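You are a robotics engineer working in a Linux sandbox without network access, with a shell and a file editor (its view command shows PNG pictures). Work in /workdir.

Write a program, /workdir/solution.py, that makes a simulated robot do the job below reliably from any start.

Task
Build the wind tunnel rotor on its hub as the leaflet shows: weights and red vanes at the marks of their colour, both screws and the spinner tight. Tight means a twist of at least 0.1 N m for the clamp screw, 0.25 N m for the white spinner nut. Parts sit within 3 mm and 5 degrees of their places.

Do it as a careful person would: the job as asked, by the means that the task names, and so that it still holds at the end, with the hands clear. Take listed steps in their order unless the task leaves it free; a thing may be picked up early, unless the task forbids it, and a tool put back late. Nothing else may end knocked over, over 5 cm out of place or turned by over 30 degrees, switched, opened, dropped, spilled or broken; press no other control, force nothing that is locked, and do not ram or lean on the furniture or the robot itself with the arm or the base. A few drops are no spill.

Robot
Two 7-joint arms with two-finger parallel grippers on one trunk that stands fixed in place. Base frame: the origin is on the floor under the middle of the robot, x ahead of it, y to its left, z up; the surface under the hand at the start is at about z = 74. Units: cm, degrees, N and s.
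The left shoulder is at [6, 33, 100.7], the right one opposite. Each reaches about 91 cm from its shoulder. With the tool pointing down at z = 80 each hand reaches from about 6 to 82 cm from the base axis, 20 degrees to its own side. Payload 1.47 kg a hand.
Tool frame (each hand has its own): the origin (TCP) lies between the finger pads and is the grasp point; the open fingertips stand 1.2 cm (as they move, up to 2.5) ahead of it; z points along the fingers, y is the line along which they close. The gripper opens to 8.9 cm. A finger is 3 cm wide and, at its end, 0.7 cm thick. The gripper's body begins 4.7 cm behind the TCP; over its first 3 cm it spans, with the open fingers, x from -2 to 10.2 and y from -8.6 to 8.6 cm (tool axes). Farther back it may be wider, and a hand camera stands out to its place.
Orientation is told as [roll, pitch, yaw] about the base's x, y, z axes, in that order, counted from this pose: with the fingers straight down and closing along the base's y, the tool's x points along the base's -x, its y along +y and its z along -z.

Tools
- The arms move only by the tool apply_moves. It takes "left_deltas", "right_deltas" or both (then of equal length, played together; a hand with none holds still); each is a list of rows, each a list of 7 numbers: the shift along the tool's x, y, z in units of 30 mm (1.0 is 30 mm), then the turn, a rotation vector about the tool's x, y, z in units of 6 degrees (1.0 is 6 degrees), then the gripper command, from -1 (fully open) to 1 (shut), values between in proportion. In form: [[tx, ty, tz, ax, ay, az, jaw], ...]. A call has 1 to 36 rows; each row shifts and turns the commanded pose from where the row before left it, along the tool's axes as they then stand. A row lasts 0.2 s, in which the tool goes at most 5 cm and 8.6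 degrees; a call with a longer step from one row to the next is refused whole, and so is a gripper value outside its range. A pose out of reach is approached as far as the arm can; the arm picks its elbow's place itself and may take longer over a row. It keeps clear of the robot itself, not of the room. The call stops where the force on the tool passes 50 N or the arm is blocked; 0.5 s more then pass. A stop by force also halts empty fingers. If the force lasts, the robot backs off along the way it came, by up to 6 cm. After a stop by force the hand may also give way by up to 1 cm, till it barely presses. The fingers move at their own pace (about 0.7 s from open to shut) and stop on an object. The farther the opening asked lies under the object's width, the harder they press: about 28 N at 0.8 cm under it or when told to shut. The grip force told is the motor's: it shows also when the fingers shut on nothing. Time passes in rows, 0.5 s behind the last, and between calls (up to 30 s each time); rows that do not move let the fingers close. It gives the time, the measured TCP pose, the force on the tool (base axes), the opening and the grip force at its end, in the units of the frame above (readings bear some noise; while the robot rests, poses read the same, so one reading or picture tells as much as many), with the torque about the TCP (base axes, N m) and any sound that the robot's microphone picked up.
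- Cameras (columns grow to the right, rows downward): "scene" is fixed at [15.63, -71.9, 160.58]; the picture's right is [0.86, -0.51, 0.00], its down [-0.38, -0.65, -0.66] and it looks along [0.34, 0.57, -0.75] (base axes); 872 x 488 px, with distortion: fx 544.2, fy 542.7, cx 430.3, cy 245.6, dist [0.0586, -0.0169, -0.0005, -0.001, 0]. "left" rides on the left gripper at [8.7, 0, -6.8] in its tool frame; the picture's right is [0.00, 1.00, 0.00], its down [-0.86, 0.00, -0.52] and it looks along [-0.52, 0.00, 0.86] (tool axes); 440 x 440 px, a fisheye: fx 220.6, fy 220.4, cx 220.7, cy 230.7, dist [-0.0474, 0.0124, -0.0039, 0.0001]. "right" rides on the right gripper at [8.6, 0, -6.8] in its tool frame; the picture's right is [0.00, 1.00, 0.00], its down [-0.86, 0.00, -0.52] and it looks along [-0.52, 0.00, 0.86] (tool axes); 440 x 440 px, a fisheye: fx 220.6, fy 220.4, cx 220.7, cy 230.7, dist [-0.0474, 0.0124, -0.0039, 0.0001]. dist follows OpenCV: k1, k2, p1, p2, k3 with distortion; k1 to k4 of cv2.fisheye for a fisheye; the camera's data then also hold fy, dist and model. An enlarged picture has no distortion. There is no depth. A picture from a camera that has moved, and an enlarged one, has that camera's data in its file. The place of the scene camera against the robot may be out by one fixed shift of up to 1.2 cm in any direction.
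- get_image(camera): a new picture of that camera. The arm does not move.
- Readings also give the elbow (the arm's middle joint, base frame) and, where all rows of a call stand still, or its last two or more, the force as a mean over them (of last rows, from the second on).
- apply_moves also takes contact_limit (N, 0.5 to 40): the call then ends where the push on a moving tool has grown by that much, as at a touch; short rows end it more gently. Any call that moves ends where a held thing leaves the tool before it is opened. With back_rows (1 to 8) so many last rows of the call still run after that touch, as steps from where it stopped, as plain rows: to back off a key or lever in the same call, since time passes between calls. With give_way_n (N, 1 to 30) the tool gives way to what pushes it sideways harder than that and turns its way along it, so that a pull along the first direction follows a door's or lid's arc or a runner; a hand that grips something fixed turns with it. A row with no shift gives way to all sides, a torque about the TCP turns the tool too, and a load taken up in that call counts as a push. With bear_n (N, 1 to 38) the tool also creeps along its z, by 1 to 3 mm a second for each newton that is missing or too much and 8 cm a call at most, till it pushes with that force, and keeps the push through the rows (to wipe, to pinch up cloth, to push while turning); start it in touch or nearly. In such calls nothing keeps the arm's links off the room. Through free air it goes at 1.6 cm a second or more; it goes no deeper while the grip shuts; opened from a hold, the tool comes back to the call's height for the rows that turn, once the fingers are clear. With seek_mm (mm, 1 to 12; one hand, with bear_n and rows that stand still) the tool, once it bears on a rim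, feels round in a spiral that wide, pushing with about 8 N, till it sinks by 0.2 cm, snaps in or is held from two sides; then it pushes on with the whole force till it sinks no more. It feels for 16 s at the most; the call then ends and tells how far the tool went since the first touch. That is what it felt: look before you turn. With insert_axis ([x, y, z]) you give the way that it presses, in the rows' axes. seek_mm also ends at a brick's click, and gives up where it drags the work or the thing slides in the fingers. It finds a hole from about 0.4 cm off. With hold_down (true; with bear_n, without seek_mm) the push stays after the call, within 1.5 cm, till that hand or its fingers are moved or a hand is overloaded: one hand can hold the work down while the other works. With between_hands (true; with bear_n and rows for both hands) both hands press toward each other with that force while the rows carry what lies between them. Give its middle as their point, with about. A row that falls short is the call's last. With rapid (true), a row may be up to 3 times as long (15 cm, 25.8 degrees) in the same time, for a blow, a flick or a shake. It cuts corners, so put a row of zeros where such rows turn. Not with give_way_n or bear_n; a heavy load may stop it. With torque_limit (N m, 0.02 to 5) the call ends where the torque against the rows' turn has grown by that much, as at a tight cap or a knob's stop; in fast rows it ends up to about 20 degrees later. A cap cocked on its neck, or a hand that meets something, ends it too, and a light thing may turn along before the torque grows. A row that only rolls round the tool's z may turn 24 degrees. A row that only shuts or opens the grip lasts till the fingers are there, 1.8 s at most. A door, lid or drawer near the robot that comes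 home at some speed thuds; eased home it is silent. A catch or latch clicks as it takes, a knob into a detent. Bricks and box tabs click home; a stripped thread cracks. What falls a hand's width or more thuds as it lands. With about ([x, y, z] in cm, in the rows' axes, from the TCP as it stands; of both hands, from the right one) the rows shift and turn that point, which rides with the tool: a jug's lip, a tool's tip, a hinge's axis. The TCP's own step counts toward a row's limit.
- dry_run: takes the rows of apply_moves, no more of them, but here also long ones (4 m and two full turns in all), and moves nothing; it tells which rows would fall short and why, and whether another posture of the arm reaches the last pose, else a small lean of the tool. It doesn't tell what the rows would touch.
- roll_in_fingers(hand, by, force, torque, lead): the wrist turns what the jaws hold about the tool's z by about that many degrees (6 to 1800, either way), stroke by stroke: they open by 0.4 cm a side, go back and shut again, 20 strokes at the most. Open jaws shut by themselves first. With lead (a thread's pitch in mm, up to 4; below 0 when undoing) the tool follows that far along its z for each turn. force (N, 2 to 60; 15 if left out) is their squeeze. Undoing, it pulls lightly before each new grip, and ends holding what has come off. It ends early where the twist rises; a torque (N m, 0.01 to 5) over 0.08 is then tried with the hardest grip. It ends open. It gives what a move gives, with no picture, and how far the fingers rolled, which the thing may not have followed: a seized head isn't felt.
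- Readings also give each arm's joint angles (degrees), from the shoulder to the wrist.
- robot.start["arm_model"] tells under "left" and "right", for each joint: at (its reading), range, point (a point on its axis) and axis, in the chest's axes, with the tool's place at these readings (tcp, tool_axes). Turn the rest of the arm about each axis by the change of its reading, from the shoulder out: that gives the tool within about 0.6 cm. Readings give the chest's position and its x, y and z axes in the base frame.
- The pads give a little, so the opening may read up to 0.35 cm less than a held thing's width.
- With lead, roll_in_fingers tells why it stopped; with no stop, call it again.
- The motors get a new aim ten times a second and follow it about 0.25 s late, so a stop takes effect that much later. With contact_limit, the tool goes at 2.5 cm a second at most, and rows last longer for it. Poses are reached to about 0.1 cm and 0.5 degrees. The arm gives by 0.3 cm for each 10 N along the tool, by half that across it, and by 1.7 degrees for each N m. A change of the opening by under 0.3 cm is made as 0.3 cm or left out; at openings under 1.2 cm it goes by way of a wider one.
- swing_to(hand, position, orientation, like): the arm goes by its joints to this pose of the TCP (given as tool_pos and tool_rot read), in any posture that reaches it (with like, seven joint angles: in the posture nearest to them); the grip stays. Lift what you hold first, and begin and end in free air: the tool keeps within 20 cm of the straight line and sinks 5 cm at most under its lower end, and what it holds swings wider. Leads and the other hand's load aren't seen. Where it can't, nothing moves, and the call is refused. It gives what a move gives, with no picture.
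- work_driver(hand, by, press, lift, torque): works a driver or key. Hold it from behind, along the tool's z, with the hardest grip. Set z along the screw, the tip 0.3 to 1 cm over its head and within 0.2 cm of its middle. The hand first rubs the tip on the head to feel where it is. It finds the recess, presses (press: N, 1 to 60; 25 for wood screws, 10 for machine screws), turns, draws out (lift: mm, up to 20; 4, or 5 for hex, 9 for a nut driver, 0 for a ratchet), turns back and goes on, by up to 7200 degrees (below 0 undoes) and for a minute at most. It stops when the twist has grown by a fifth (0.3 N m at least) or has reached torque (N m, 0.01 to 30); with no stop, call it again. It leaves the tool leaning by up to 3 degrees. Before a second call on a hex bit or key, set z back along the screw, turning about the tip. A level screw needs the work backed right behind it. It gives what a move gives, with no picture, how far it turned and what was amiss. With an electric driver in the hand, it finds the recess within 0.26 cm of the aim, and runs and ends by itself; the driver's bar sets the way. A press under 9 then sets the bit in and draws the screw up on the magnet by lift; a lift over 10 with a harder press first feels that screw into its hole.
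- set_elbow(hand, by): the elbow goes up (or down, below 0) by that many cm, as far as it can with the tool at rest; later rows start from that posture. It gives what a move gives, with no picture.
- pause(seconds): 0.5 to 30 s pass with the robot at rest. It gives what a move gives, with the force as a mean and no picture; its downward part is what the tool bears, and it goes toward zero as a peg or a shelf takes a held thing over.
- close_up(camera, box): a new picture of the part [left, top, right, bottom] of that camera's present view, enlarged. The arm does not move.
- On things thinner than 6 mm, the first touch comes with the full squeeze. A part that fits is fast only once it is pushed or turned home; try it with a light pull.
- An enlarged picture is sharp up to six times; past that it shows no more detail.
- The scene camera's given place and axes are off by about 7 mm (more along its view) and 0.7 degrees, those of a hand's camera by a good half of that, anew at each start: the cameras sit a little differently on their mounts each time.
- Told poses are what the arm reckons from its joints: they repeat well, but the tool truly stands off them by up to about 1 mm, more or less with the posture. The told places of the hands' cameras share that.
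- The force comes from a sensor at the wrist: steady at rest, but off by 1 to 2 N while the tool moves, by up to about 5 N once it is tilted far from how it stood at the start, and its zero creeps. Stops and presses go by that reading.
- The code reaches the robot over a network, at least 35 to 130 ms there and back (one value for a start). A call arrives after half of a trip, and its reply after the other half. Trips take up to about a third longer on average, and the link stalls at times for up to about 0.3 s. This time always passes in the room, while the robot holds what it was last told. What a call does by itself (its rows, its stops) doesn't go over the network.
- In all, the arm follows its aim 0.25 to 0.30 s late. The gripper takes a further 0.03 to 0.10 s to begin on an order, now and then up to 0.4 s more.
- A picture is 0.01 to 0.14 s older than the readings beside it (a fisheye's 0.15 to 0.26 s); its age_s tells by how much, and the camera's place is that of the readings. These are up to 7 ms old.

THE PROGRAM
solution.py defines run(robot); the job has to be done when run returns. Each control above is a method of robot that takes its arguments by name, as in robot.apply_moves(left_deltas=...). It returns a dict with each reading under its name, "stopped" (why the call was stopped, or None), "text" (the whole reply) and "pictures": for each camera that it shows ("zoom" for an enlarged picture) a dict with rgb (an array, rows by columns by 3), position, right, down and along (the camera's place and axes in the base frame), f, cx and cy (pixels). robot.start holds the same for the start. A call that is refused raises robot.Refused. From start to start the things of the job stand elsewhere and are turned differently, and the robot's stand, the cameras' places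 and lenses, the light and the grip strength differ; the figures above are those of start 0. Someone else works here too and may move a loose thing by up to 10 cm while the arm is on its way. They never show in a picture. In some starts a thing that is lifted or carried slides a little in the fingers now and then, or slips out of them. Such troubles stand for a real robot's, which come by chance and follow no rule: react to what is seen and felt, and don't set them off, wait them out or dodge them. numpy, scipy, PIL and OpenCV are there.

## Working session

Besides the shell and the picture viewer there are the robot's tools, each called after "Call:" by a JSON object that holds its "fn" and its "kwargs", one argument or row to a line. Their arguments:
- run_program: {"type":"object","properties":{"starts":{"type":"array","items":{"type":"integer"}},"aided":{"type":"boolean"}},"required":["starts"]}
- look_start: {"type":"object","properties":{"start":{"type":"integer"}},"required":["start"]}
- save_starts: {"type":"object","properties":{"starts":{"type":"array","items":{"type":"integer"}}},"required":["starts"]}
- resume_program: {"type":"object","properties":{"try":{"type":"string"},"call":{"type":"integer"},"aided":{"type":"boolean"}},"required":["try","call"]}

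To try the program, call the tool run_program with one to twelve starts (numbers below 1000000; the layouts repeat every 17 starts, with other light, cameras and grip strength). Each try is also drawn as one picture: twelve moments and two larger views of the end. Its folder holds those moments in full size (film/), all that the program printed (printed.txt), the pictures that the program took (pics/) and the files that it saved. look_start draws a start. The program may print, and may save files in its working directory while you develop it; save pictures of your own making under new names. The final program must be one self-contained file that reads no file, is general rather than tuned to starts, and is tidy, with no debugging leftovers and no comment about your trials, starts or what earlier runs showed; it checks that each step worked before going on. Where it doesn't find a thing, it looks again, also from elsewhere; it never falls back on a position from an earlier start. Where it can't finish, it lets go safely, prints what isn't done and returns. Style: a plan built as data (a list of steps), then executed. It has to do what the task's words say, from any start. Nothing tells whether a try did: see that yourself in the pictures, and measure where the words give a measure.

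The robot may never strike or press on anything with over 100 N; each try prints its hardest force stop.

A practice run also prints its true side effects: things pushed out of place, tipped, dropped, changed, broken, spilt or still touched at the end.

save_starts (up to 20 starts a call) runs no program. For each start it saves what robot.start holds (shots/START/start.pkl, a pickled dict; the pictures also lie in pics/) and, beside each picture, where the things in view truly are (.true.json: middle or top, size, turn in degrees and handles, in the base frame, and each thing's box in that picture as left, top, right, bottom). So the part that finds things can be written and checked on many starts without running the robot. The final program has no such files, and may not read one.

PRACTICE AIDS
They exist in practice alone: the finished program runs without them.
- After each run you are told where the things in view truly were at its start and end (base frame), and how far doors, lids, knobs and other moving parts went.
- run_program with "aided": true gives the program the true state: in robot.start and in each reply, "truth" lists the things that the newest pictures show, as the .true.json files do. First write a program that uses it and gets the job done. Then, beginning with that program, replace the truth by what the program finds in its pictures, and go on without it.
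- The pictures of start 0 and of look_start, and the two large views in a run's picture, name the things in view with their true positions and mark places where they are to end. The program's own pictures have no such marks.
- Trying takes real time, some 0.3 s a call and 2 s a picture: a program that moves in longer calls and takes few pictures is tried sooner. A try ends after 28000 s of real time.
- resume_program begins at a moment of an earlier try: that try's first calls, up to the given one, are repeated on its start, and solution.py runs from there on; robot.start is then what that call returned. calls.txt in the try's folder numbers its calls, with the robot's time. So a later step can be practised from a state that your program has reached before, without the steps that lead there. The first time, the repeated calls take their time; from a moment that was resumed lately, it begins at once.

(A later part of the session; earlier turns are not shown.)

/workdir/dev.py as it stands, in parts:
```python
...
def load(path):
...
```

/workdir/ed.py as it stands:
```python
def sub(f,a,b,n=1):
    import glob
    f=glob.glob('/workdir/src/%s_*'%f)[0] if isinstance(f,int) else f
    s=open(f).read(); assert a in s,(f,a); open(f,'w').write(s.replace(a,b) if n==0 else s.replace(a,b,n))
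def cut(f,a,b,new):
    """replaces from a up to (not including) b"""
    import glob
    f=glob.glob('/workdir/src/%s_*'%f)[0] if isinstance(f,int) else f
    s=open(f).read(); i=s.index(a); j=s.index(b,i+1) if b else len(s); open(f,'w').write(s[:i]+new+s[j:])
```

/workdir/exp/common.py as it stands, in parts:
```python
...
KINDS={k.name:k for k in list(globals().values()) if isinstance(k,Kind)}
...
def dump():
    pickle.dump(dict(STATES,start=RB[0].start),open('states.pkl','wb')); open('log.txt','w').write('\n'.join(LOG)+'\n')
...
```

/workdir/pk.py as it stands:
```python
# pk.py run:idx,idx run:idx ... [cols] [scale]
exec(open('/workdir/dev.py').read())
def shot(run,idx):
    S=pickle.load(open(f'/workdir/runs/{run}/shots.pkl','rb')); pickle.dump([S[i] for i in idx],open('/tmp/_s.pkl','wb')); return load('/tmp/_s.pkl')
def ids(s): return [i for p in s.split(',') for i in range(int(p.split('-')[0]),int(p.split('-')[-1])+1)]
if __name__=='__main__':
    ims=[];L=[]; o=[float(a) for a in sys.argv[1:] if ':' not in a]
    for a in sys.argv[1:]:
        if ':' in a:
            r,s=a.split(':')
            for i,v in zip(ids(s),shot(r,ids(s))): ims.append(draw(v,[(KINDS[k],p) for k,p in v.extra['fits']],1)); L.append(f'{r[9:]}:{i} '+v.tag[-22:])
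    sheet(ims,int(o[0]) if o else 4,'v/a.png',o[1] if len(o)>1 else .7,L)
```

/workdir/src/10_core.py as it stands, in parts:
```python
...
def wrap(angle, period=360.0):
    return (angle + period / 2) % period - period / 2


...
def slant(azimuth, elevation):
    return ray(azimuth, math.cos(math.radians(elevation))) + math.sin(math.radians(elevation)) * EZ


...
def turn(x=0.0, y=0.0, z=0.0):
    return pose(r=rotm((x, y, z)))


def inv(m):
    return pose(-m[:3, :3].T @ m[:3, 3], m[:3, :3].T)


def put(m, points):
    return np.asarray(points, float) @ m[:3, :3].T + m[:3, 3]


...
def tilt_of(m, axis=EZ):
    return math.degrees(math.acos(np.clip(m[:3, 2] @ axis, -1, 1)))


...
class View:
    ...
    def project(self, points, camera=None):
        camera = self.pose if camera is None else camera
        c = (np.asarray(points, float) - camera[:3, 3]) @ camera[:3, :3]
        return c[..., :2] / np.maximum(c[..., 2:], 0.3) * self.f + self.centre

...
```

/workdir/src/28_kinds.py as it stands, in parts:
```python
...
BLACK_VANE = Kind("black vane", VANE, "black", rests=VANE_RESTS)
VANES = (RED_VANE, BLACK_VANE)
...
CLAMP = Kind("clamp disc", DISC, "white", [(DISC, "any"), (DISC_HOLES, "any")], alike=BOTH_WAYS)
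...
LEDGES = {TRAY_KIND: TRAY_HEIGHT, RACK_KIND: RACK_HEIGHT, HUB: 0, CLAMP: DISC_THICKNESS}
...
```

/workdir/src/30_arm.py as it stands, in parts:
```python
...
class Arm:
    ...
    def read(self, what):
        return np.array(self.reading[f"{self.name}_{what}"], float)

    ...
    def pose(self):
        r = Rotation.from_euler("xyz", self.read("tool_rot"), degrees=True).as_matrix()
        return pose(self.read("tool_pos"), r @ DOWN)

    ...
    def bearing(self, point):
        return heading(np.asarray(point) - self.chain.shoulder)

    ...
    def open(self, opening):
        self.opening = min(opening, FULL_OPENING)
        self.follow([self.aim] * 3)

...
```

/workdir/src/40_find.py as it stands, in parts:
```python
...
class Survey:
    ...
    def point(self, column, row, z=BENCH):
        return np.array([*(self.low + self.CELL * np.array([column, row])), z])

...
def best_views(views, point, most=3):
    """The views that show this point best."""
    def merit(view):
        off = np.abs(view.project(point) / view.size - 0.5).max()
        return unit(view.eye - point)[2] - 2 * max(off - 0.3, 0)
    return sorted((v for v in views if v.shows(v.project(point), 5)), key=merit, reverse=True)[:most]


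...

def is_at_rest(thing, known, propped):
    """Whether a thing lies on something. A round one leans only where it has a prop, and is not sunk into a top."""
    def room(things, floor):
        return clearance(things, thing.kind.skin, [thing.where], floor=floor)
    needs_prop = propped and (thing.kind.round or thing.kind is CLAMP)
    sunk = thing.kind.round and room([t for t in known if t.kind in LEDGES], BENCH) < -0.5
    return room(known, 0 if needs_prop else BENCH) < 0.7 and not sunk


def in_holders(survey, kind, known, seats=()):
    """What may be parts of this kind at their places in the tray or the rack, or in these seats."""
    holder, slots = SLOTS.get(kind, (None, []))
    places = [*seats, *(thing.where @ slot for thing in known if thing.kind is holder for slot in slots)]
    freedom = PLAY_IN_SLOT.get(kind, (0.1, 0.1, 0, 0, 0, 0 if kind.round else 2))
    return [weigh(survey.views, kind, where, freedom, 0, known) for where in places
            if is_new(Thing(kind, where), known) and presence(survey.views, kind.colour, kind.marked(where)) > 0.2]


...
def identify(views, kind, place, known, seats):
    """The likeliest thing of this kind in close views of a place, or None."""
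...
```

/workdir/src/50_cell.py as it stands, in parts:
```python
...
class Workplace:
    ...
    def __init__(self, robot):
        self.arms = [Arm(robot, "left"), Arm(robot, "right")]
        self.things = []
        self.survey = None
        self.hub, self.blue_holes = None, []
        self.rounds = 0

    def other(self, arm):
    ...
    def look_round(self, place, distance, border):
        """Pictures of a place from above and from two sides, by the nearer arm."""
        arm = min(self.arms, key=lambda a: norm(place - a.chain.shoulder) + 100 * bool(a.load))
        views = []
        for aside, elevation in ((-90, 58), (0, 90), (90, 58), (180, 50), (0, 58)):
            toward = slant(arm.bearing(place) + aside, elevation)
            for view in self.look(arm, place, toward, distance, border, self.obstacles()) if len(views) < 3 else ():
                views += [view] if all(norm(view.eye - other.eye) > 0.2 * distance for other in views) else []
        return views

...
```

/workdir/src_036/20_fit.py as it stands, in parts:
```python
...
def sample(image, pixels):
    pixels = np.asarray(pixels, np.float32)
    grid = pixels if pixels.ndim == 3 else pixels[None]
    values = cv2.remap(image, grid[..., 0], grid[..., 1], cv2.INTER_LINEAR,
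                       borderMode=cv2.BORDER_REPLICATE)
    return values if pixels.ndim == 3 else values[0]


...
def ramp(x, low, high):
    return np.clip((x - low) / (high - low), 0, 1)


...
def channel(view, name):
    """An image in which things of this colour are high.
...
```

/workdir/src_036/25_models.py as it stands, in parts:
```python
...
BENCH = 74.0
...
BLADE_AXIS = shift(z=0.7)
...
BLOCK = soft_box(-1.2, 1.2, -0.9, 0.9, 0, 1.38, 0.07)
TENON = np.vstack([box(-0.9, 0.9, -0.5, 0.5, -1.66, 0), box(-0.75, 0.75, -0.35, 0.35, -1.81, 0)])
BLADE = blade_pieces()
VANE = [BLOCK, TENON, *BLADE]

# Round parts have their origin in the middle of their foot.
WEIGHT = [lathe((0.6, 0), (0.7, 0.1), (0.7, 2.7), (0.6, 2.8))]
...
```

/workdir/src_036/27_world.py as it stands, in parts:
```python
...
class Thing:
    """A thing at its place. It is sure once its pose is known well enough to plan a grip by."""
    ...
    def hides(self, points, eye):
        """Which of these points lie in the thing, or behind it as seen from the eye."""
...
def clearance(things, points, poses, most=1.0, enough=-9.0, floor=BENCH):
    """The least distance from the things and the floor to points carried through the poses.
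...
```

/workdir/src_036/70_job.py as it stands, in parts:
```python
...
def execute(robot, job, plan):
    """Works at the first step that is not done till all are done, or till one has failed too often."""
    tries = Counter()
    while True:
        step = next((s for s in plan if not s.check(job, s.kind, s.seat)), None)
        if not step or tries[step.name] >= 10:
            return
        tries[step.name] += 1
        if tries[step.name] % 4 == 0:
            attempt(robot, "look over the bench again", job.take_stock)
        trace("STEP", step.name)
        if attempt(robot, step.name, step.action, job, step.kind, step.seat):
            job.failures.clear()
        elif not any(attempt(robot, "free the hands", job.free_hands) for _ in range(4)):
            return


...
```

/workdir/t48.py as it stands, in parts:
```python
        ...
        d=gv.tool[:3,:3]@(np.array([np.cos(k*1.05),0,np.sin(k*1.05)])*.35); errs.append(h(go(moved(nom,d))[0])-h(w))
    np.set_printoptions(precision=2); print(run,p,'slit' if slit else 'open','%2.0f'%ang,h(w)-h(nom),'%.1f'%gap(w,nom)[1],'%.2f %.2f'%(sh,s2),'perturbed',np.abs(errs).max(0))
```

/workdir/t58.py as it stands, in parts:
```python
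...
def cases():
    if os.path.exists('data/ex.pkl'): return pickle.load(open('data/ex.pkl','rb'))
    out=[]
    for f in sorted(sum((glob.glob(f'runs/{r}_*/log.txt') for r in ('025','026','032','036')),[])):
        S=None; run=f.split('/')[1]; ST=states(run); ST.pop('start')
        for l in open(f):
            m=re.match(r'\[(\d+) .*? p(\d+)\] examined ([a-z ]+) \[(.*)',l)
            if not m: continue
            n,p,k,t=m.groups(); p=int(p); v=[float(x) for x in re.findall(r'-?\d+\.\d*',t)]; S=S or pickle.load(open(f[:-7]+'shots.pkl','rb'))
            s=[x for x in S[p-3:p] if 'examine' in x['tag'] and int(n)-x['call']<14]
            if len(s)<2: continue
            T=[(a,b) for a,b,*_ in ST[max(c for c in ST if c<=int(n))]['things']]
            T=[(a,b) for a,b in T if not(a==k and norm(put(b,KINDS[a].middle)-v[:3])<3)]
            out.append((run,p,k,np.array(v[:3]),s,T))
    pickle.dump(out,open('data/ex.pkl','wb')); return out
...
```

```bash
cd /workdir; python3 an.py 037 12 2>&1 | cut -c1-190 | head -70; grep -v '^ *#' runs/037_start73/log.txt | grep -A45 "STEP fit black vane 5" | head -60 | cut -c1-170 | sed 's/ [0-9]*s r[0-9]* / /'
```

```text
== 037_start68 last: tighten the spinner | seeks 8 links (8.0, 'driver', '1') elbow (103, '174')
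  399/p87 sight clamp disc [ 0.16 -0.2 ] 1.36 0.48
  578/p119 sight clamp disc [-0.15 -0.09] 1.72 0.49
  588/p122 load2 [-0.08 -0.06 -0.23] 1.68 0.65 1
  628/p131 load2 [-0.11 0.11 -0.08] 0.42 0.92 1
  656/p140 load2 [-0.11 0.04 0.22] 0.15 0.56 1
  671/p144 load2 [ 0.26 -0.2 0.26] 1.22 0.77 1
  688/p148 load2 [-0.03 -0.15 0.2 ] 1.10 0.66 1
== 037_start69 last: tighten the spinner | seeks 7 links (8.0, 'driver', '1') elbow (110, '565')
  395/p88 handover [ 0.06 0.04 -0.07] [ 0.31 -0.76 0.71] 0.33
  454/p101 load2 [0.23 0.01 0.65] 1.62 0.49 1
  660/p144 load2 [ 0.04 -0.09 0.36] 0.03 0.82 1
== 037_start70 last: tighten the spinner | seeks 4 links (5.3, 'driver', '464') elbow (107, '177')
  365/p77 sight clamp disc [-0.07 -0.12] 1.49 0.40
  526/p107 sight clamp disc [-0.24 -0.05] 1.99 0.42
  536/p110 load2 [ 0.04 -0.05 -0.13] 1.95 0.62 1
  579/p119 TROUBLE fit screw 1 the screw is not to be made out in its hole
  637/p136 load2 [-0.27 0.05 0.42] 0.26 0.61 1
  676/p144 load2 [ 0.04 -0.05 -0.27] 0.59 0.33 1
  711/p149 sight green ring [-0. 0.02] 0.27 0.49
== 037_start71 last: tighten the spinner | seeks 3 links (8.0, 'driver', '1') elbow (112, '364')
  273/p65 sight dowel pin [-0.11 -0.14] 0.18 0.37
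  275/p66 sight dowel pin [0. 0.] 0.00 0.00
  277/p67 sight dowel pin [-0.07 -0.01] 0.27 0.37
  279/p68 sight dowel pin [-0.24 -0.06] 0.04 0.18
  280/p68 TROUBLE fit dowel pin 2 the fingers closed to 0.0 cm, which is not the dowel pin's width
  291/p71 examined dowel pin [35.89 19.57 76.8 ] [ 5.23 5.69 -2.2 ] 90.00 0.21
  400/p90 load2 [ 0.03 0.06 -0.05] 0.50 0.70 1
  433/p98 sight clamp disc [0.01 0.16] 0.00 0.46
  616/p134 load2 [-0.02 0.02 -0.24] 0.85 0.87 1
  733/p159 TROUBLE fit yellow ring 1 the yellow ring slipped out of the left hand
== 037_start72 last: tighten the spinner | seeks 1 links (7.8, 'driver', '477') elbow (113, '300')
  463/p100 sight black vane [ 0. -0.01] 0.06 0.47
  #567 stopped in row 11 (right hand): the force on the tool passed its limit at 50 N (the readings are from after th
  611/p134 load2 [-0.08 -0.01 0.2 ] 0.06 0.80 1
  690/p149 load2 [-0.11 -0. 0.16] 1.94 0.88 1
== 037_start73 last: fit black vane 5 | seeks 3 links (4.5, 'driver', '453') elbow (105, '318')
  304/p71 sight clamp disc [-0.06 0.18] 0.07 0.30
  308/p73 sight clamp disc [-0.02 0.31] 2.75 0.44
  476/p103 TROUBLE fit black vane 5 the fingers closed to 0.0 cm, which is not the black vane's width
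  495/p110 TROUBLE fit black vane 5 the fingers closed to 0.0 cm, which is not the black vane's width
  510/p115 TROUBLE fit black vane 5 the fingers closed to 0.0 cm, which is not the black vane's width
  627/p151 TROUBLE fit black vane 5 the fingers closed to 0.0 cm, which is not the black vane's width
  643/p156 TROUBLE fit black vane 5 the fingers closed to 0.0 cm, which is not the black vane's width
  657/p161 sight black vane [-0.45 0.5 ] 1.30 0.44
  662/p163 TROUBLE fit black vane 5 the fingers closed to 0.0 cm, which is not the black vane's width
  677/p168 TROUBLE fit black vane 5 the fingers closed to 0.0 cm, which is not the black vane's width
  794/p204 TROUBLE fit black vane 5 the fingers closed to 0.0 cm, which is not the black vane's width
  810/p209 TROUBLE fit black vane 5 the fingers closed to 0.0 cm, which is not the black vane's width
== 037_start74 last: tighten the spinner | seeks 4 links (1.0, 'driver', '474') elbow (107, '164')
  475/p98 TROUBLE fit black vane 6 the right forearm has no room on the way to the black vane
  526/p110 sight clamp disc [0.02 0.1 ] 0.61 0.38
  535/p113 load2 [-0.02 -0.06 -0.24] 0.89 0.71 1
  651/p141 load2 [-0.19 -0.05 -0.07] 1.18 0.96 1
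== 037_start75 last: tighten the spinner | seeks 3 links (2.1, 'driver', '373') elbow (105, '366')
  519/p111 sight black vane [-0.16 -0.04] 0.52 0.47
  521/p112 sight black vane [ 0.15 -0.06] 0.37 0.48
  557/p120 sight clamp disc [-0.09 0.06] 1.72 0.47
  655/p144 load2 [ 0.15 -0.18 -0.02] 0.10 0.58 1
  674/p148 load2 [-0.05 -0.14 0.25] 0.28 0.73 1
== 037_start76 last: tighten the spinner | seeks 3 links (4.5, 'driver', '558') elbow (108, '616')
  617/p125 sight clamp disc [ 0.02 -0.05] 1.48 0.42
  627/p128 load2 [ 0.12 -0.13 -0.4 ] 1.10 0.71 1
  720/p151 load2 [-0.13 -0.17 -0.03] 0.73 0.68 1
  739/p155 load2 [ 0.06 -0.14 0.18] 1.06 0.53 1
== 037_start77 last: tighten the spinner | seeks 1 links (8.0, 'driver', '1') elbow (107, '517')
  361/p81 sight clamp disc [-0.05 -0.03] 1.49 0.41
  421/p94 load2 [0.1 0.04 0.29] 1.60 0.82 1
  518/p111 sight clamp disc [0.13 0.16] 1.06 0.38
  527/p114 load2 [-0.02 0.01 -0.21] 0.57 0.66 1
[441 p93] STEP fit black vane 5
[450 p96] examined black vane [ 79.12 -37.37  74.88] [ 0.02 -0.04  0.  ] 14.00 0.88
[450 p96] route black vane [ 79.15 -37.41  74.88] [('right', 1.8, 5.1)]
[452 p97] sight black vane [-0.04 -0.06] 0.14 0.77
[453 p97] reach 0.05 [ 0.01  0.03 -0.05]
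[454 p98] sight black vane [-0.03  0.07] 0.21 0.72
[455 p98] width 2.04 1.80
[470 p101] examined black vane [ 44.97 -44.45  74.88] [-0.11 -0.56  1.74] 162.34 0.73
[470 p101] route black vane [ 44.86 -45.01  76.61] [('right', 1.8, np.float64(1.4)), ('left', 1.8, 4.6)]
[473 p102] sight black vane [-0.08 -0.09] 0.14 0.65
[474 p102] reach 0.05 [-0.02  0.05 -0.05]
[475 p103] sight black vane [0.07 0.  ] 1.17 0.62
[476 p103] width 0.00 1.80
[476 p103] TROUBLE fit black vane 5 the fingers closed to 0.0 cm, which is not the black vane's width
[477 p103] STEP fit black vane 5
[486 p106] examined black vane [ 44.78 -45.1   76.61] [ 0.08  0.11 -0.02] 162.65 0.70
[486 p106] route black vane [ 44.86 -44.99  76.6 ] [('right', 1.8, 1.7), ('left', 1.8, 6.1)]
[488 p107] sight black vane [ 0.01 -0.05] 1.46 0.59
[489 p107] reach 0.05 [ 0.02 -0.06 -0.05]
[490 p108] sight black vane [-0.72  0.63] 0.65 0.53
[492 p109] sight black vane [-0.02  0.04] 0.02 0.58
[493 p109] reach 0.06 [-0.09 -0.03 -0.06]
[494 p110] sight black vane [-0.62  0.46] 0.59 0.51
[495 p110] width 0.00 1.80
[495 p110] TROUBLE fit black vane 5 the fingers closed to 0.0 cm, which is not the black vane's width
[496 p110] STEP fit black vane 5
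[505 p113] examined black vane [ 44.95 -44.99  76.6 ] [-0.1   0.    0.03] 162.40 0.73
[505 p113] route black vane [ 44.86 -44.99  76.62] [('right', 1.8, np.float64(2.0)), ('left', 1.8, np.float64(6.8))]
[507 p114] sight black vane [-0.01 -0.07] 0.07 0.94
[508 p114] reach -0.05 [ 0.03 -0.01  0.05]
[509 p115] sight black vane [-0.05 -0.02] 0.03 0.68
[510 p115] width 0.00 1.80
[510 p115] TROUBLE fit black vane 5 the fingers closed to 0.0 cm, which is not the black vane's width
[612 p146] stock stand:0.67 drive:1.00 leafl:0.46 clamp:0.80 rack:0.78 tray:0.64 yello:0.76 green:0.89 black:0.87 black:0.59 spinn:0.77 screw:0.63 screw:0.60
[612 p146] STEP fit black vane 5
[621 p149] examined black vane [ 44.77 -44.44  74.88] [ 0.11 -0.57  1.75] 162.41 0.69
[621 p149] route black vane [ 44.87 -45.01  76.63] [('right', 1.8, np.float64(2.1)), ('left', 0.5, 0), ('right', 1.8, 1.9)]
[624 p150] sight black vane [ 0.02 -0.01] 0.16 0.95
[625 p150] reach 0.02 [ 0.01  0.01 -0.02]
[626 p151] sight black vane [ 0.01 -0.01] 0.05 0.80
[627 p151] width 0.00 1.80
[627 p151] TROUBLE fit black vane 5 the fingers closed to 0.0 cm, which is not the black vane's width
[628 p151] STEP fit black vane 5
[637 p154] examined black vane [ 44.91 -45.02  76.63] [-0.05  0.01  0.02] 162.33 0.74
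[637 p154] route black vane [ 44.86 -45.    76.65] [('right', 1.8, np.float64(2.9)), ('left', 0.5, 0), ('right', 1.8, 2.5)]
[640 p155] sight black vane [-0.15 -0.09] 0.78 0.52
[641 p155] reach 0.01 [-0.01  0.03 -0.01]
[642 p156] sight black vane [-0.01  0.02] 0.56 0.56
[643 p156] width 0.00 1.80
[643 p156] TROUBLE fit black vane 5 the fingers closed to 0.0 cm, which is not the black vane's width
[644 p156] STEP fit black vane 5
[653 p159] examined black vane [ 44.65 -45.09  76.65] [ 0.2   0.09 -0.06] 162.47 0.70
[653 p159] route black vane [ 44.86 -45.    76.59] [('right', 1.8, 3.2), ('left', 1.8, 7.6)]
[655 p160] sight black vane [ 0.03 -0.03] 1.00 0.58
[656 p160] reach 0.03 [-0.02 -0.01 -0.03]
[657 p161] sight black vane [-0.45  0.5 ] 1.30 0.44
[659 p162] sight black vane [0.   0.04] 0.19 0.59
[660 p162] reach -0.01 [ 0.03 -0.    0.01]
[661 p163] sight black vane [-0.78  0.5 ] 0.04 0.50
[662 p163] width 0.00 1.80
```

```bash
cd /workdir; python3 pk.py 037_start73:98-102,113 3 0.8
```

```text
(no output)
```

View /workdir/v/a.png

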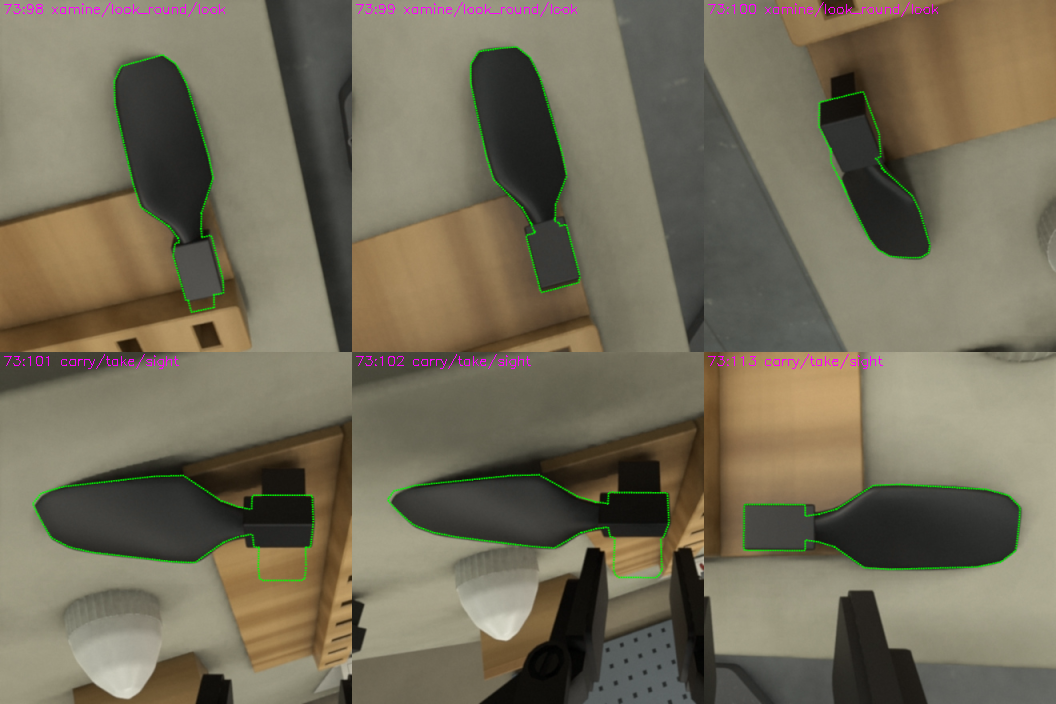

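```bash
cd /workdir; export OMP_NUM_THREADS=1; sed -i "s/('025','026','032','036')/('025','026','032','036','037')/" t58.py; rm data/ex.pkl; cat > t69.py <<'E'
# all candidates of an examination: t69.py run:p
exec(open('t58.py').read().split("\nif __name")[0])
_l=lying_near
def lying_near(views,kind,guess,known,propped):
    t=_l(views,kind,guess,known,propped)
    if t.quality>.4: print('  ',propped,t.middle,round(tilt_of(guess)),'->',round(tilt_of(t.where)),round(t.quality,2))
    return t
for run,p,k,place,s,T in cases():
    if f'{run}:{p}' in sys.argv[1:]:
        f='/tmp/_e%d.pkl'%os.getpid(); pickle.dump(s,open(f,'wb')); V=load(f); K=[Thing(KINDS[a],w) for a,w in T]
        b=identify(V,KINDS[k],place,K,[]); print(run,p,k,b and (b.middle,round(tilt_of(b.where)),round(b.quality,2)))
E
python3 t69.py 037_start73:101 037_start73:106; python3 -c "
import pickle,collections; print(collections.Counter(c[2] for c in pickle.load(open('/workdir/data/ex.pkl','rb'))))"
```

```text
   False [ 44.87 -44.52  74.88] 14 -> 14 0.62
   True [ 44.9  -44.56  75.21] 14 -> 18 0.71
   True [ 44.89 -44.76  76.08] 170 -> 169 0.5
   True [ 44.9  -44.56  75.22] 14 -> 18 0.7
   True [ 44.86 -45.02  76.63] 170 -> 162 0.73
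   True [ 44.86 -45.01  76.62] 162 -> 162 0.73
   True [ 44.9  -44.56  75.21] 18 -> 18 0.7
   True [ 44.9  -44.68  75.52] 36 -> 21 0.42
   True [ 45.   -45.04  76.5 ] 147 -> 158 0.42
037_start73 101 black vane (array([ 44.86, -45.01,  76.62]), 162, 0.73)
   False [ 44.9  -44.5   74.88] 14 -> 14 0.63
   True [ 44.91 -44.54  75.18] 14 -> 17 0.67
   True [ 44.93 -44.24  75.08] 14 -> 13 0.4
   True [ 44.89 -44.76  76.06] 170 -> 169 0.53
   True [ 44.91 -44.54  75.19] 14 -> 17 0.68
   True [ 44.86 -44.99  76.6 ] 170 -> 163 0.71
   True [ 44.86 -44.99  76.6 ] 163 -> 163 0.71
   True [ 44.91 -44.54  75.19] 17 -> 17 0.68
037_start73 106 black vane (array([ 44.86, -44.99,  76.6 ]), 163, 0.71)
Counter({'black vane': 154, 'screw': 96, 'clamp disc': 88, 'driver': 45, 'red vane': 37, 'green ring': 17, 'yellow ring': 13, 'dowel pin': 12, 'brass weight': 12, 'blue weight': 10, 'spinner': 10})
```

```bash
cd /workdir; export OMP_NUM_THREADS=1; cat > t70.py <<'E'
# tenon test on the accepted vane poses
exec(open('t58.py').read().split("\nif __name")[0])
def tenon(views,kind,where,known):
    end=put(where,[(0,0,-1.45)])
    return min((float(sample(channel(v,kind.colour),v.project(end))[0]) for v in best_views(views,end[0]) if not any(t.hides(end,v.eye)[0] for t in known)),default=1.0)
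A=[]
for run,p,k,place,s,T in cases():
    if 'vane' in k and s[0]['fits']:
        f='/tmp/_e%d.pkl'%os.getpid(); pickle.dump(s,open(f,'wb')); V=load(f); K=[Thing(KINDS[a],w) for a,w in T]; w=s[0]['fits'][-1][1]
        a,b=tenon(V,KINDS[k],w,K),tenon(V,KINDS[k],w@BLADE_AXIS@turn(x=180)@inv(BLADE_AXIS),K); A.append((a,b))
        if a<.5 or b>.25: print(run,p,k,round(tilt_of(w)),'%.2f %.2f'%(a,b))
print(len(A),np.percentile(A,[1,10,50,90,99],axis=0).T)
E
python3 t70.py
```

```text
025_start18 120 black vane 9 0.45 0.00
025_start22 82 red vane 120 0.57 1.00
025_start22 86 red vane 92 1.00 1.00
025_start22 124 black vane 14 0.84 0.82
025_start22 129 black vane 18 0.05 0.57
025_start24 118 black vane 18 0.83 0.35
025_start26 72 black vane 14 0.88 0.87
025_start31 159 black vane 90 0.00 1.00
025_start31 164 black vane 90 0.00 1.00
025_start31 169 black vane 90 0.00 1.00
025_start31 174 black vane 90 0.00 1.00
025_start31 179 black vane 90 0.00 1.00
025_start31 184 black vane 90 0.00 1.00
026_start32 88 black vane 75 1.00 1.00
026_start33 132 black vane 18 0.00 0.00
026_start39 94 black vane 14 0.71 0.75
026_start39 99 black vane 162 0.42 0.00
026_start39 104 black vane 18 0.13 0.50
026_start43 72 black vane 14 0.82 0.82
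032_start47 160 black vane 14 1.00 1.00
032_start47 163 black vane 172 0.58 0.49
032_start49 91 black vane 76 1.00 1.00
032_start50 126 black vane 18 0.00 0.00
032_start54 128 black vane 172 0.68 0.78
032_start54 131 black vane 172 0.92 0.89
037_start68 107 black vane 172 0.81 0.42
037_start69 74 black vane 9 0.33 0.00
037_start73 96 black vane 14 0.73 0.75
037_start73 106 black vane 163 0.55 0.45
037_start73 113 black vane 162 0.54 0.39
037_start73 154 black vane 162 0.55 0.47
037_start73 159 black vane 162 0.55 0.37
037_start73 166 black vane 162 0.56 0.48
037_start73 207 black vane 162 0.53 0.39
037_start73 212 black vane 163 0.54 0.26
037_start75 104 black vane 18 0.61 0.56
037_start77 76 black vane 14 0.92 0.85
190 [[0.   0.55 0.93 1.   1.  ]
 [0.   0.   0.   0.58 1.  ]]
```

```bash
cd /workdir; export OMP_NUM_THREADS=1; cat > t70.py <<'E'
# support test on the accepted vane poses
exec(open('t58.py').read().split("\nif __name")[0])
A=[]; P=BLACK_VANE.skin
for run,p,k,place,s,T in cases():
    if 'vane' in k and s[0]['fits']:
        K=[Thing(KINDS[a],w) for a,w in T]; w=s[0]['fits'][-1][1]
        g=[clearance(K,P[m],[w],3) for m in (P[:,0]<2.6,P[:,0]>2.6)]; A.append(g)
        if max(g)>.35 or min(g)<-.35: print(run,p,k,put(w,BLACK_VANE.middle),round(tilt_of(w)),np.array(g))
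print(len(A),np.percentile(A,[1,10,50,90,99],axis=0).T)
E
python3 t70.py
```

```text
025_start18 120 black vane [ 48.73 -26.72  75.14] 9 [-0.03 -0.44]
025_start22 82 red vane [ 70.17 -32.79  75.46] 120 [-0.34 -1.09]
025_start22 86 red vane [ 70.11 -33.55  75.79] 92 [-1.28  0.04]
026_start35 74 black vane [ 48.78 -26.81  75.13] 9 [-0.06 -0.39]
026_start39 99 black vane [ 44.88 -45.02  76.62] 162 [1.51 0.01]
026_start42 106 black vane [ 60.38 -62.1   76.56] 76 [0.14 0.4 ]
032_start47 160 black vane [ 94.65 -31.12  73.86] 14 [-1.74 -0.01]
037_start73 101 black vane [ 44.86 -45.01  76.61] 162 [ 1.49 -0.01]
037_start73 106 black vane [ 44.86 -44.99  76.6 ] 163 [ 1.46 -0.  ]
037_start73 113 black vane [ 44.86 -44.99  76.62] 162 [1.5  0.01]
037_start73 149 black vane [ 44.87 -45.01  76.63] 162 [1.5  0.01]
037_start73 154 black vane [ 44.86 -45.    76.65] 162 [1.52 0.03]
037_start73 159 black vane [ 44.86 -45.    76.59] 162 [ 1.46 -0.02]
037_start73 166 black vane [ 44.86 -44.99  76.63] 162 [1.5  0.02]
037_start73 202 black vane [ 44.85 -45.01  76.64] 162 [1.52 0.01]
037_start73 207 black vane [ 44.87 -44.98  76.63] 162 [1.5  0.01]
037_start73 212 black vane [ 44.85 -44.99  76.63] 163 [1.49 0.02]
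190 [[-0.45 -0.03  0.02  0.14  1.51]
 [-0.4  -0.07  0.    0.05  0.28]]
```

```bash
cd /workdir; export OMP_NUM_THREADS=1; cat > /tmp/e.py <<'E'
from ed import *
cut(40,'def is_at_rest','def in_holders','''def footing(thing, known, propped):
    """How likely it is, from 0 to 1, that the bench and the known things bear a thing in this pose.

    A vane is borne on both sides of its balance point. A round part leans only on a prop and sinks into no top.
    """
    kind, points = thing.kind, thing.kind.skin

    def room(things, part=points, floor=BENCH):
        return clearance(things, part, [thing.where], floor=floor)
    needs_prop = propped and (kind.round or kind is CLAMP)
    if room(known, floor=0 if needs_prop else BENCH) > 0.7:
        return 0.0
    if kind in VANES:
        root = points[:, 0] < BALANCE_POINT
        return 1 - 0.4 * ramp(max(room(known, points[root]), room(known, points[~root])), 0.5, 1.0)
    return float(not kind.round or room([t for t in known if t.kind in LEDGES]) > -0.5)


''')
sub(40,'is_at_rest(thing, known, propped)','footing(thing, known, propped)')
sub(25,'VANE = [BLOCK, TENON, *BLADE]\n','VANE = [BLOCK, TENON, *BLADE]\nBALANCE_POINT = 2.6\n')
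sub(50,'''        self.rounds = 0
''','''        self.rounds = 0         # how often the bench has been looked over
        self.setbacks = 0       # how often the present step has failed
''')
sub(50,'''from two sides, by the nearer arm."""''','''from two sides, by the nearer arm; after a setback from other sides."""''')
sub(50,'''toward = slant(arm.bearing(place) + aside, elevation)''','''toward = slant(arm.bearing(place) + aside + wrap(50 * self.setbacks, 180), elevation)''')
sub(70,'''        tries[step.name] += 1
''','''        job.setbacks = tries[step.name]
        tries[step.name] += 1
''')
E
PYTHONPATH=. python3 /tmp/e.py; python3 t69.py 037_start73:101 037_start73:106 026_start39:99 026_start39:104 | grep vane;  python3 an.py 037 12 2>&1 | cut -c1-190 | tail -22; grep -v '^ *#' runs/037_start79/log.txt | grep -A28 "STEP fit blue weight 2" | head -40 | cut -c1-170 | sed 's/ [0-9]*s r[0-9]* / /'
```

```text
026_start39 99 black vane (array([ 44.9 , -44.57,  75.23]), 18, np.float64(0.68))
026_start39 104 black vane (array([ 44.89, -44.57,  75.23]), 18, np.float64(0.73))
037_start73 101 black vane (array([ 44.9 , -44.56,  75.21]), 18, np.float64(0.71))
037_start73 106 black vane (array([ 44.91, -44.54,  75.19]), 17, np.float64(0.68))
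  527/p114 load2 [-0.02 0.01 -0.21] 0.57 0.66 1
  599/p132 load2 [ 0.27 -0.11 0.12] 0.82 0.76 1
  618/p136 load2 [ 0.06 -0.08 0.29] 0.55 0.67 1
  660/p144 load2 [ 0.08 -0.03 0.14] 0.94 0.94 1
== 037_start78 last: tighten the spinner | seeks 4 links (5.9, 'driver', '320') elbow (105, '524')
  211/p58 load2 [ 0.05 -0. 0.29] 1.12 0.70 1
  361/p80 sight black vane [-0.06 -0.14] 0.04 0.44
  432/p94 load2 [-0.02 -0.05 0.07] 4.94 0.74 1
  525/p113 sight clamp disc [-0.24 0.08] 2.37 0.40
== 037_start79 last: tighten the spinner | seeks 5 links (7.0, 'driver', '725') elbow (107, '956')
  198/p55 examined blue weight [35.51 26.94 77.19] [-0.01 0.02 -0.29] 0.00 0.40
  216/p61 examined blue weight [35.53 26.96 76.9 ] [-0.04 -0.01 0. ] 0.00 0.37
  219/p62 sight blue weight [ 0.11 -0.41] 0.05 0.36
  221/p63 sight blue weight [-0.24 0.31] 0.33 0.35
  224/p64 sight blue weight [ 0.09 -0.15] 0.10 0.34
  224/p64 TROUBLE fit blue weight 2 the blue weight is not where it was
  235/p67 examined blue weight [35.61 26.56 76.9 ] [-0.1 0.43 0. ] 0.00 0.45
  253/p73 examined blue weight [35.53 26.95 76.9 ] [-0.04 -0.02 0. ] 0.00 0.38
  258/p74 sight blue weight [ 0.71 -0.03] 0.10 0.43
  258/p74 TROUBLE fit blue weight 2 the blue weight is not where it was
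  268/p77 examined blue weight [35.51 26.99 76.9 ] [-0.03 -0.05 0. ] 0.00 0.38
  286/p83 examined blue weight [35.53 26.97 76.9 ] [-0.05 -0.03 0. ] 0.00 0.37
[187 p52] STEP fit blue weight 2
[198 p55] examined blue weight [35.51 26.94 77.19] [-0.01  0.02 -0.29] 0.00 0.40
[216 p61] examined blue weight [35.53 26.96 76.9 ] [-0.04 -0.01  0.  ] 0.00 0.37
[216 p61] route blue weight [35.5  26.96 76.9 ] [('right', 1.4, 2.2)]
[219 p62] sight blue weight [ 0.11 -0.41] 0.05 0.36
[220 p62] reach -0.07 [ 0.04 -0.06  0.07]
[221 p63] sight blue weight [-0.24  0.31] 0.33 0.35
[224 p64] sight blue weight [ 0.09 -0.15] 0.10 0.34
[224 p64] TROUBLE fit blue weight 2 the blue weight is not where it was
[224 p64] STEP fit blue weight 2
[235 p67] examined blue weight [35.61 26.56 76.9 ] [-0.1   0.43  0.  ] 0.00 0.45
[253 p73] examined blue weight [35.53 26.95 76.9 ] [-0.04 -0.02  0.  ] 0.00 0.38
[253 p73] route blue weight [35.51 26.99 76.9 ] [('right', 1.4, 2.4)]
[258 p74] sight blue weight [ 0.71 -0.03] 0.10 0.43
[258 p74] TROUBLE fit blue weight 2 the blue weight is not where it was
[258 p74] STEP fit blue weight 2
[268 p77] examined blue weight [35.51 26.99 76.9 ] [-0.03 -0.05  0.  ] 0.00 0.38
[286 p83] examined blue weight [35.53 26.97 76.9 ] [-0.05 -0.03  0.  ] 0.00 0.37
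[286 p83] route blue weight [35.48 26.93 76.9 ] [('left', 1.4, np.float64(3.2))]
[288 p84] sight blue weight [0.59 0.45] 0.21 0.43
[288 p84] TROUBLE fit blue weight 2 the blue weight is not where it was
[389 p115] stock stand:0.69 drive:1.00 leafl:0.51 clamp:0.91 rack:0.70 tray:0.56 yello:0.84 green:1.00 red v:0.80 red v:0.94 black:0.75 black:0.72 black:0.71 bl
[389 p115] STEP fit blue weight 2
[389 p115] route blue weight [35.5  26.92 76.  ] [('right', 1.4, 5.2)]
[391 p116] sight blue weight [-0.09  0.13] 0.16 0.72
[392 p116] reach 0.01 [-0.03  0.01 -0.01]
[393 p117] sight blue weight [-0.01 -0.01] 0.06 0.54
[394 p117] width 1.41 1.40
[397 p118] load [-0.01  0.06  0.  ] 0.00 0.90
[402 p118] insert blue weight 0.01 [-0.2  0.   0. ] [0.07 0.04]
[409 p118] height blue weight -0.10
[410 p118] STEP fit brass weight 1
[410 p118] route brass weight [35.08 22.75 76.  ] [('right', 1.4, 2.6)]
[413 p119] sight brass weight [-0.07 -0.11] 0.15 0.84
[414 p119] reach 0.00 [-0.   -0.03 -0.  ]
[415 p120] sight brass weight [0.03 0.1 ] 2.00 0.76
[416 p120] width 1.41 1.40
[417 p120] TROUBLE fit brass weight 1 the brass weight slipped out of the right hand
[418 p120] STEP fit brass weight 1
[429 p123] examined brass weight [35.02 22.64 77.02] [ 0.06  0.11 -1.02] 0.00 0.72
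```

```bash
cd /workdir && ls && wc -l src/* && ls -d runs/* 2>/dev/null | tail -20; ls | head -100
```

```text
__pycache__
an.py
ba0.pkl
ba0.py
base0.py
build.sh
data
dev.py
e1.py
ed.py
exp
final.py
final_033.py
fitshape.py
fv.py
lg.sh
meas.py
meas2.py
mk.sh
mm.sh
mock.py
mont.py
mos2.py
mosaic.py
o1.txt
o2.txt
pics
pk.py
runs
sh.py
shots
solution.py
src
src_020
src_021
src_024
src_025
src_026
src_032
src_033
src_036
src_old
start0
t1.py
t10.py
t11.py
t12.py
t13.py
t14.py
t15.py
t16.py
t17.py
t2.py
t20.py
t21.py
t22.py
t23.py
t24.py
t25.py
t26.py
t27.py
t28.py
t29.py
t3.py
t30.py
t31.py
t32.py
t33.py
t34.py
t35.py
t36.py
t37.py
t38.py
t39.py
t4.py
t40.py
t41.py
t42.py
t43.py
t44.py
t45.py
t46.py
t47.py
t48.py
t49.py
t5.py
t50.py
t51.py
t52.py
t53.py
t54.py
t55.py
t56.py
t57.py
t58.py
t59.py
t6.py
t60.py
t61.py
t62.py
t63.py
t64.py
t65.py
t66.py
t67.py
t68.py
t69.py
t7.py
t7.sh
t70.py
t8.py
t9.py
top.py
v
zp.py
   234 src/10_core.py
   269 src/20_fit.py
    95 src/25_models.py
   133 src/27_world.py
    67 src/28_kinds.py
   253 src/30_arm.py
   312 src/40_find.py
   131 src/45_grips.py
   312 src/50_cell.py
   186 src/55_routes.py
   258 src/60_handling.py
   275 src/70_job.py
  2525 total
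runs/034_start59
runs/035_start56
runs/036_start3
runs/036_start41
runs/036_start50
runs/036_start56
runs/036_start59
runs/036_start67
runs/037_start68
runs/037_start69
runs/037_start70
runs/037_start71
runs/037_start72
runs/037_start73
runs/037_start74
runs/037_start75
runs/037_start76
runs/037_start77
runs/037_start78
runs/037_start79
__pycache__
an.py
ba0.pkl
ba0.py
base0.py
build.sh
data
dev.py
e1.py
ed.py
exp
final.py
final_033.py
fitshape.py
fv.py
lg.sh
meas.py
meas2.py
mk.sh
mm.sh
mock.py
mont.py
mos2.py
mosaic.py
o1.txt
o2.txt
pics
pk.py
runs
sh.py
shots
solution.py
src
src_020
src_021
src_024
src_025
src_026
src_032
src_033
src_036
src_old
start0
t1.py
t10.py
t11.py
t12.py
t13.py
t14.py
t15.py
t16.py
t17.py
t2.py
t20.py
t21.py
t22.py
t23.py
t24.py
t25.py
t26.py
t27.py
t28.py
t29.py
t3.py
t30.py
t31.py
t32.py
t33.py
t34.py
t35.py
t36.py
t37.py
t38.py
t39.py
t4.py
t40.py
t41.py
t42.py
t43.py
t44.py
t45.py
t46.py
t47.py
t48.py
t49.py
t5.py
t50.py
t51.py
t52.py
t53.py
t54.py
t55.py
t56.py
t57.py
t58.py
t59.py
t6.py
t60.py
t61.py
```

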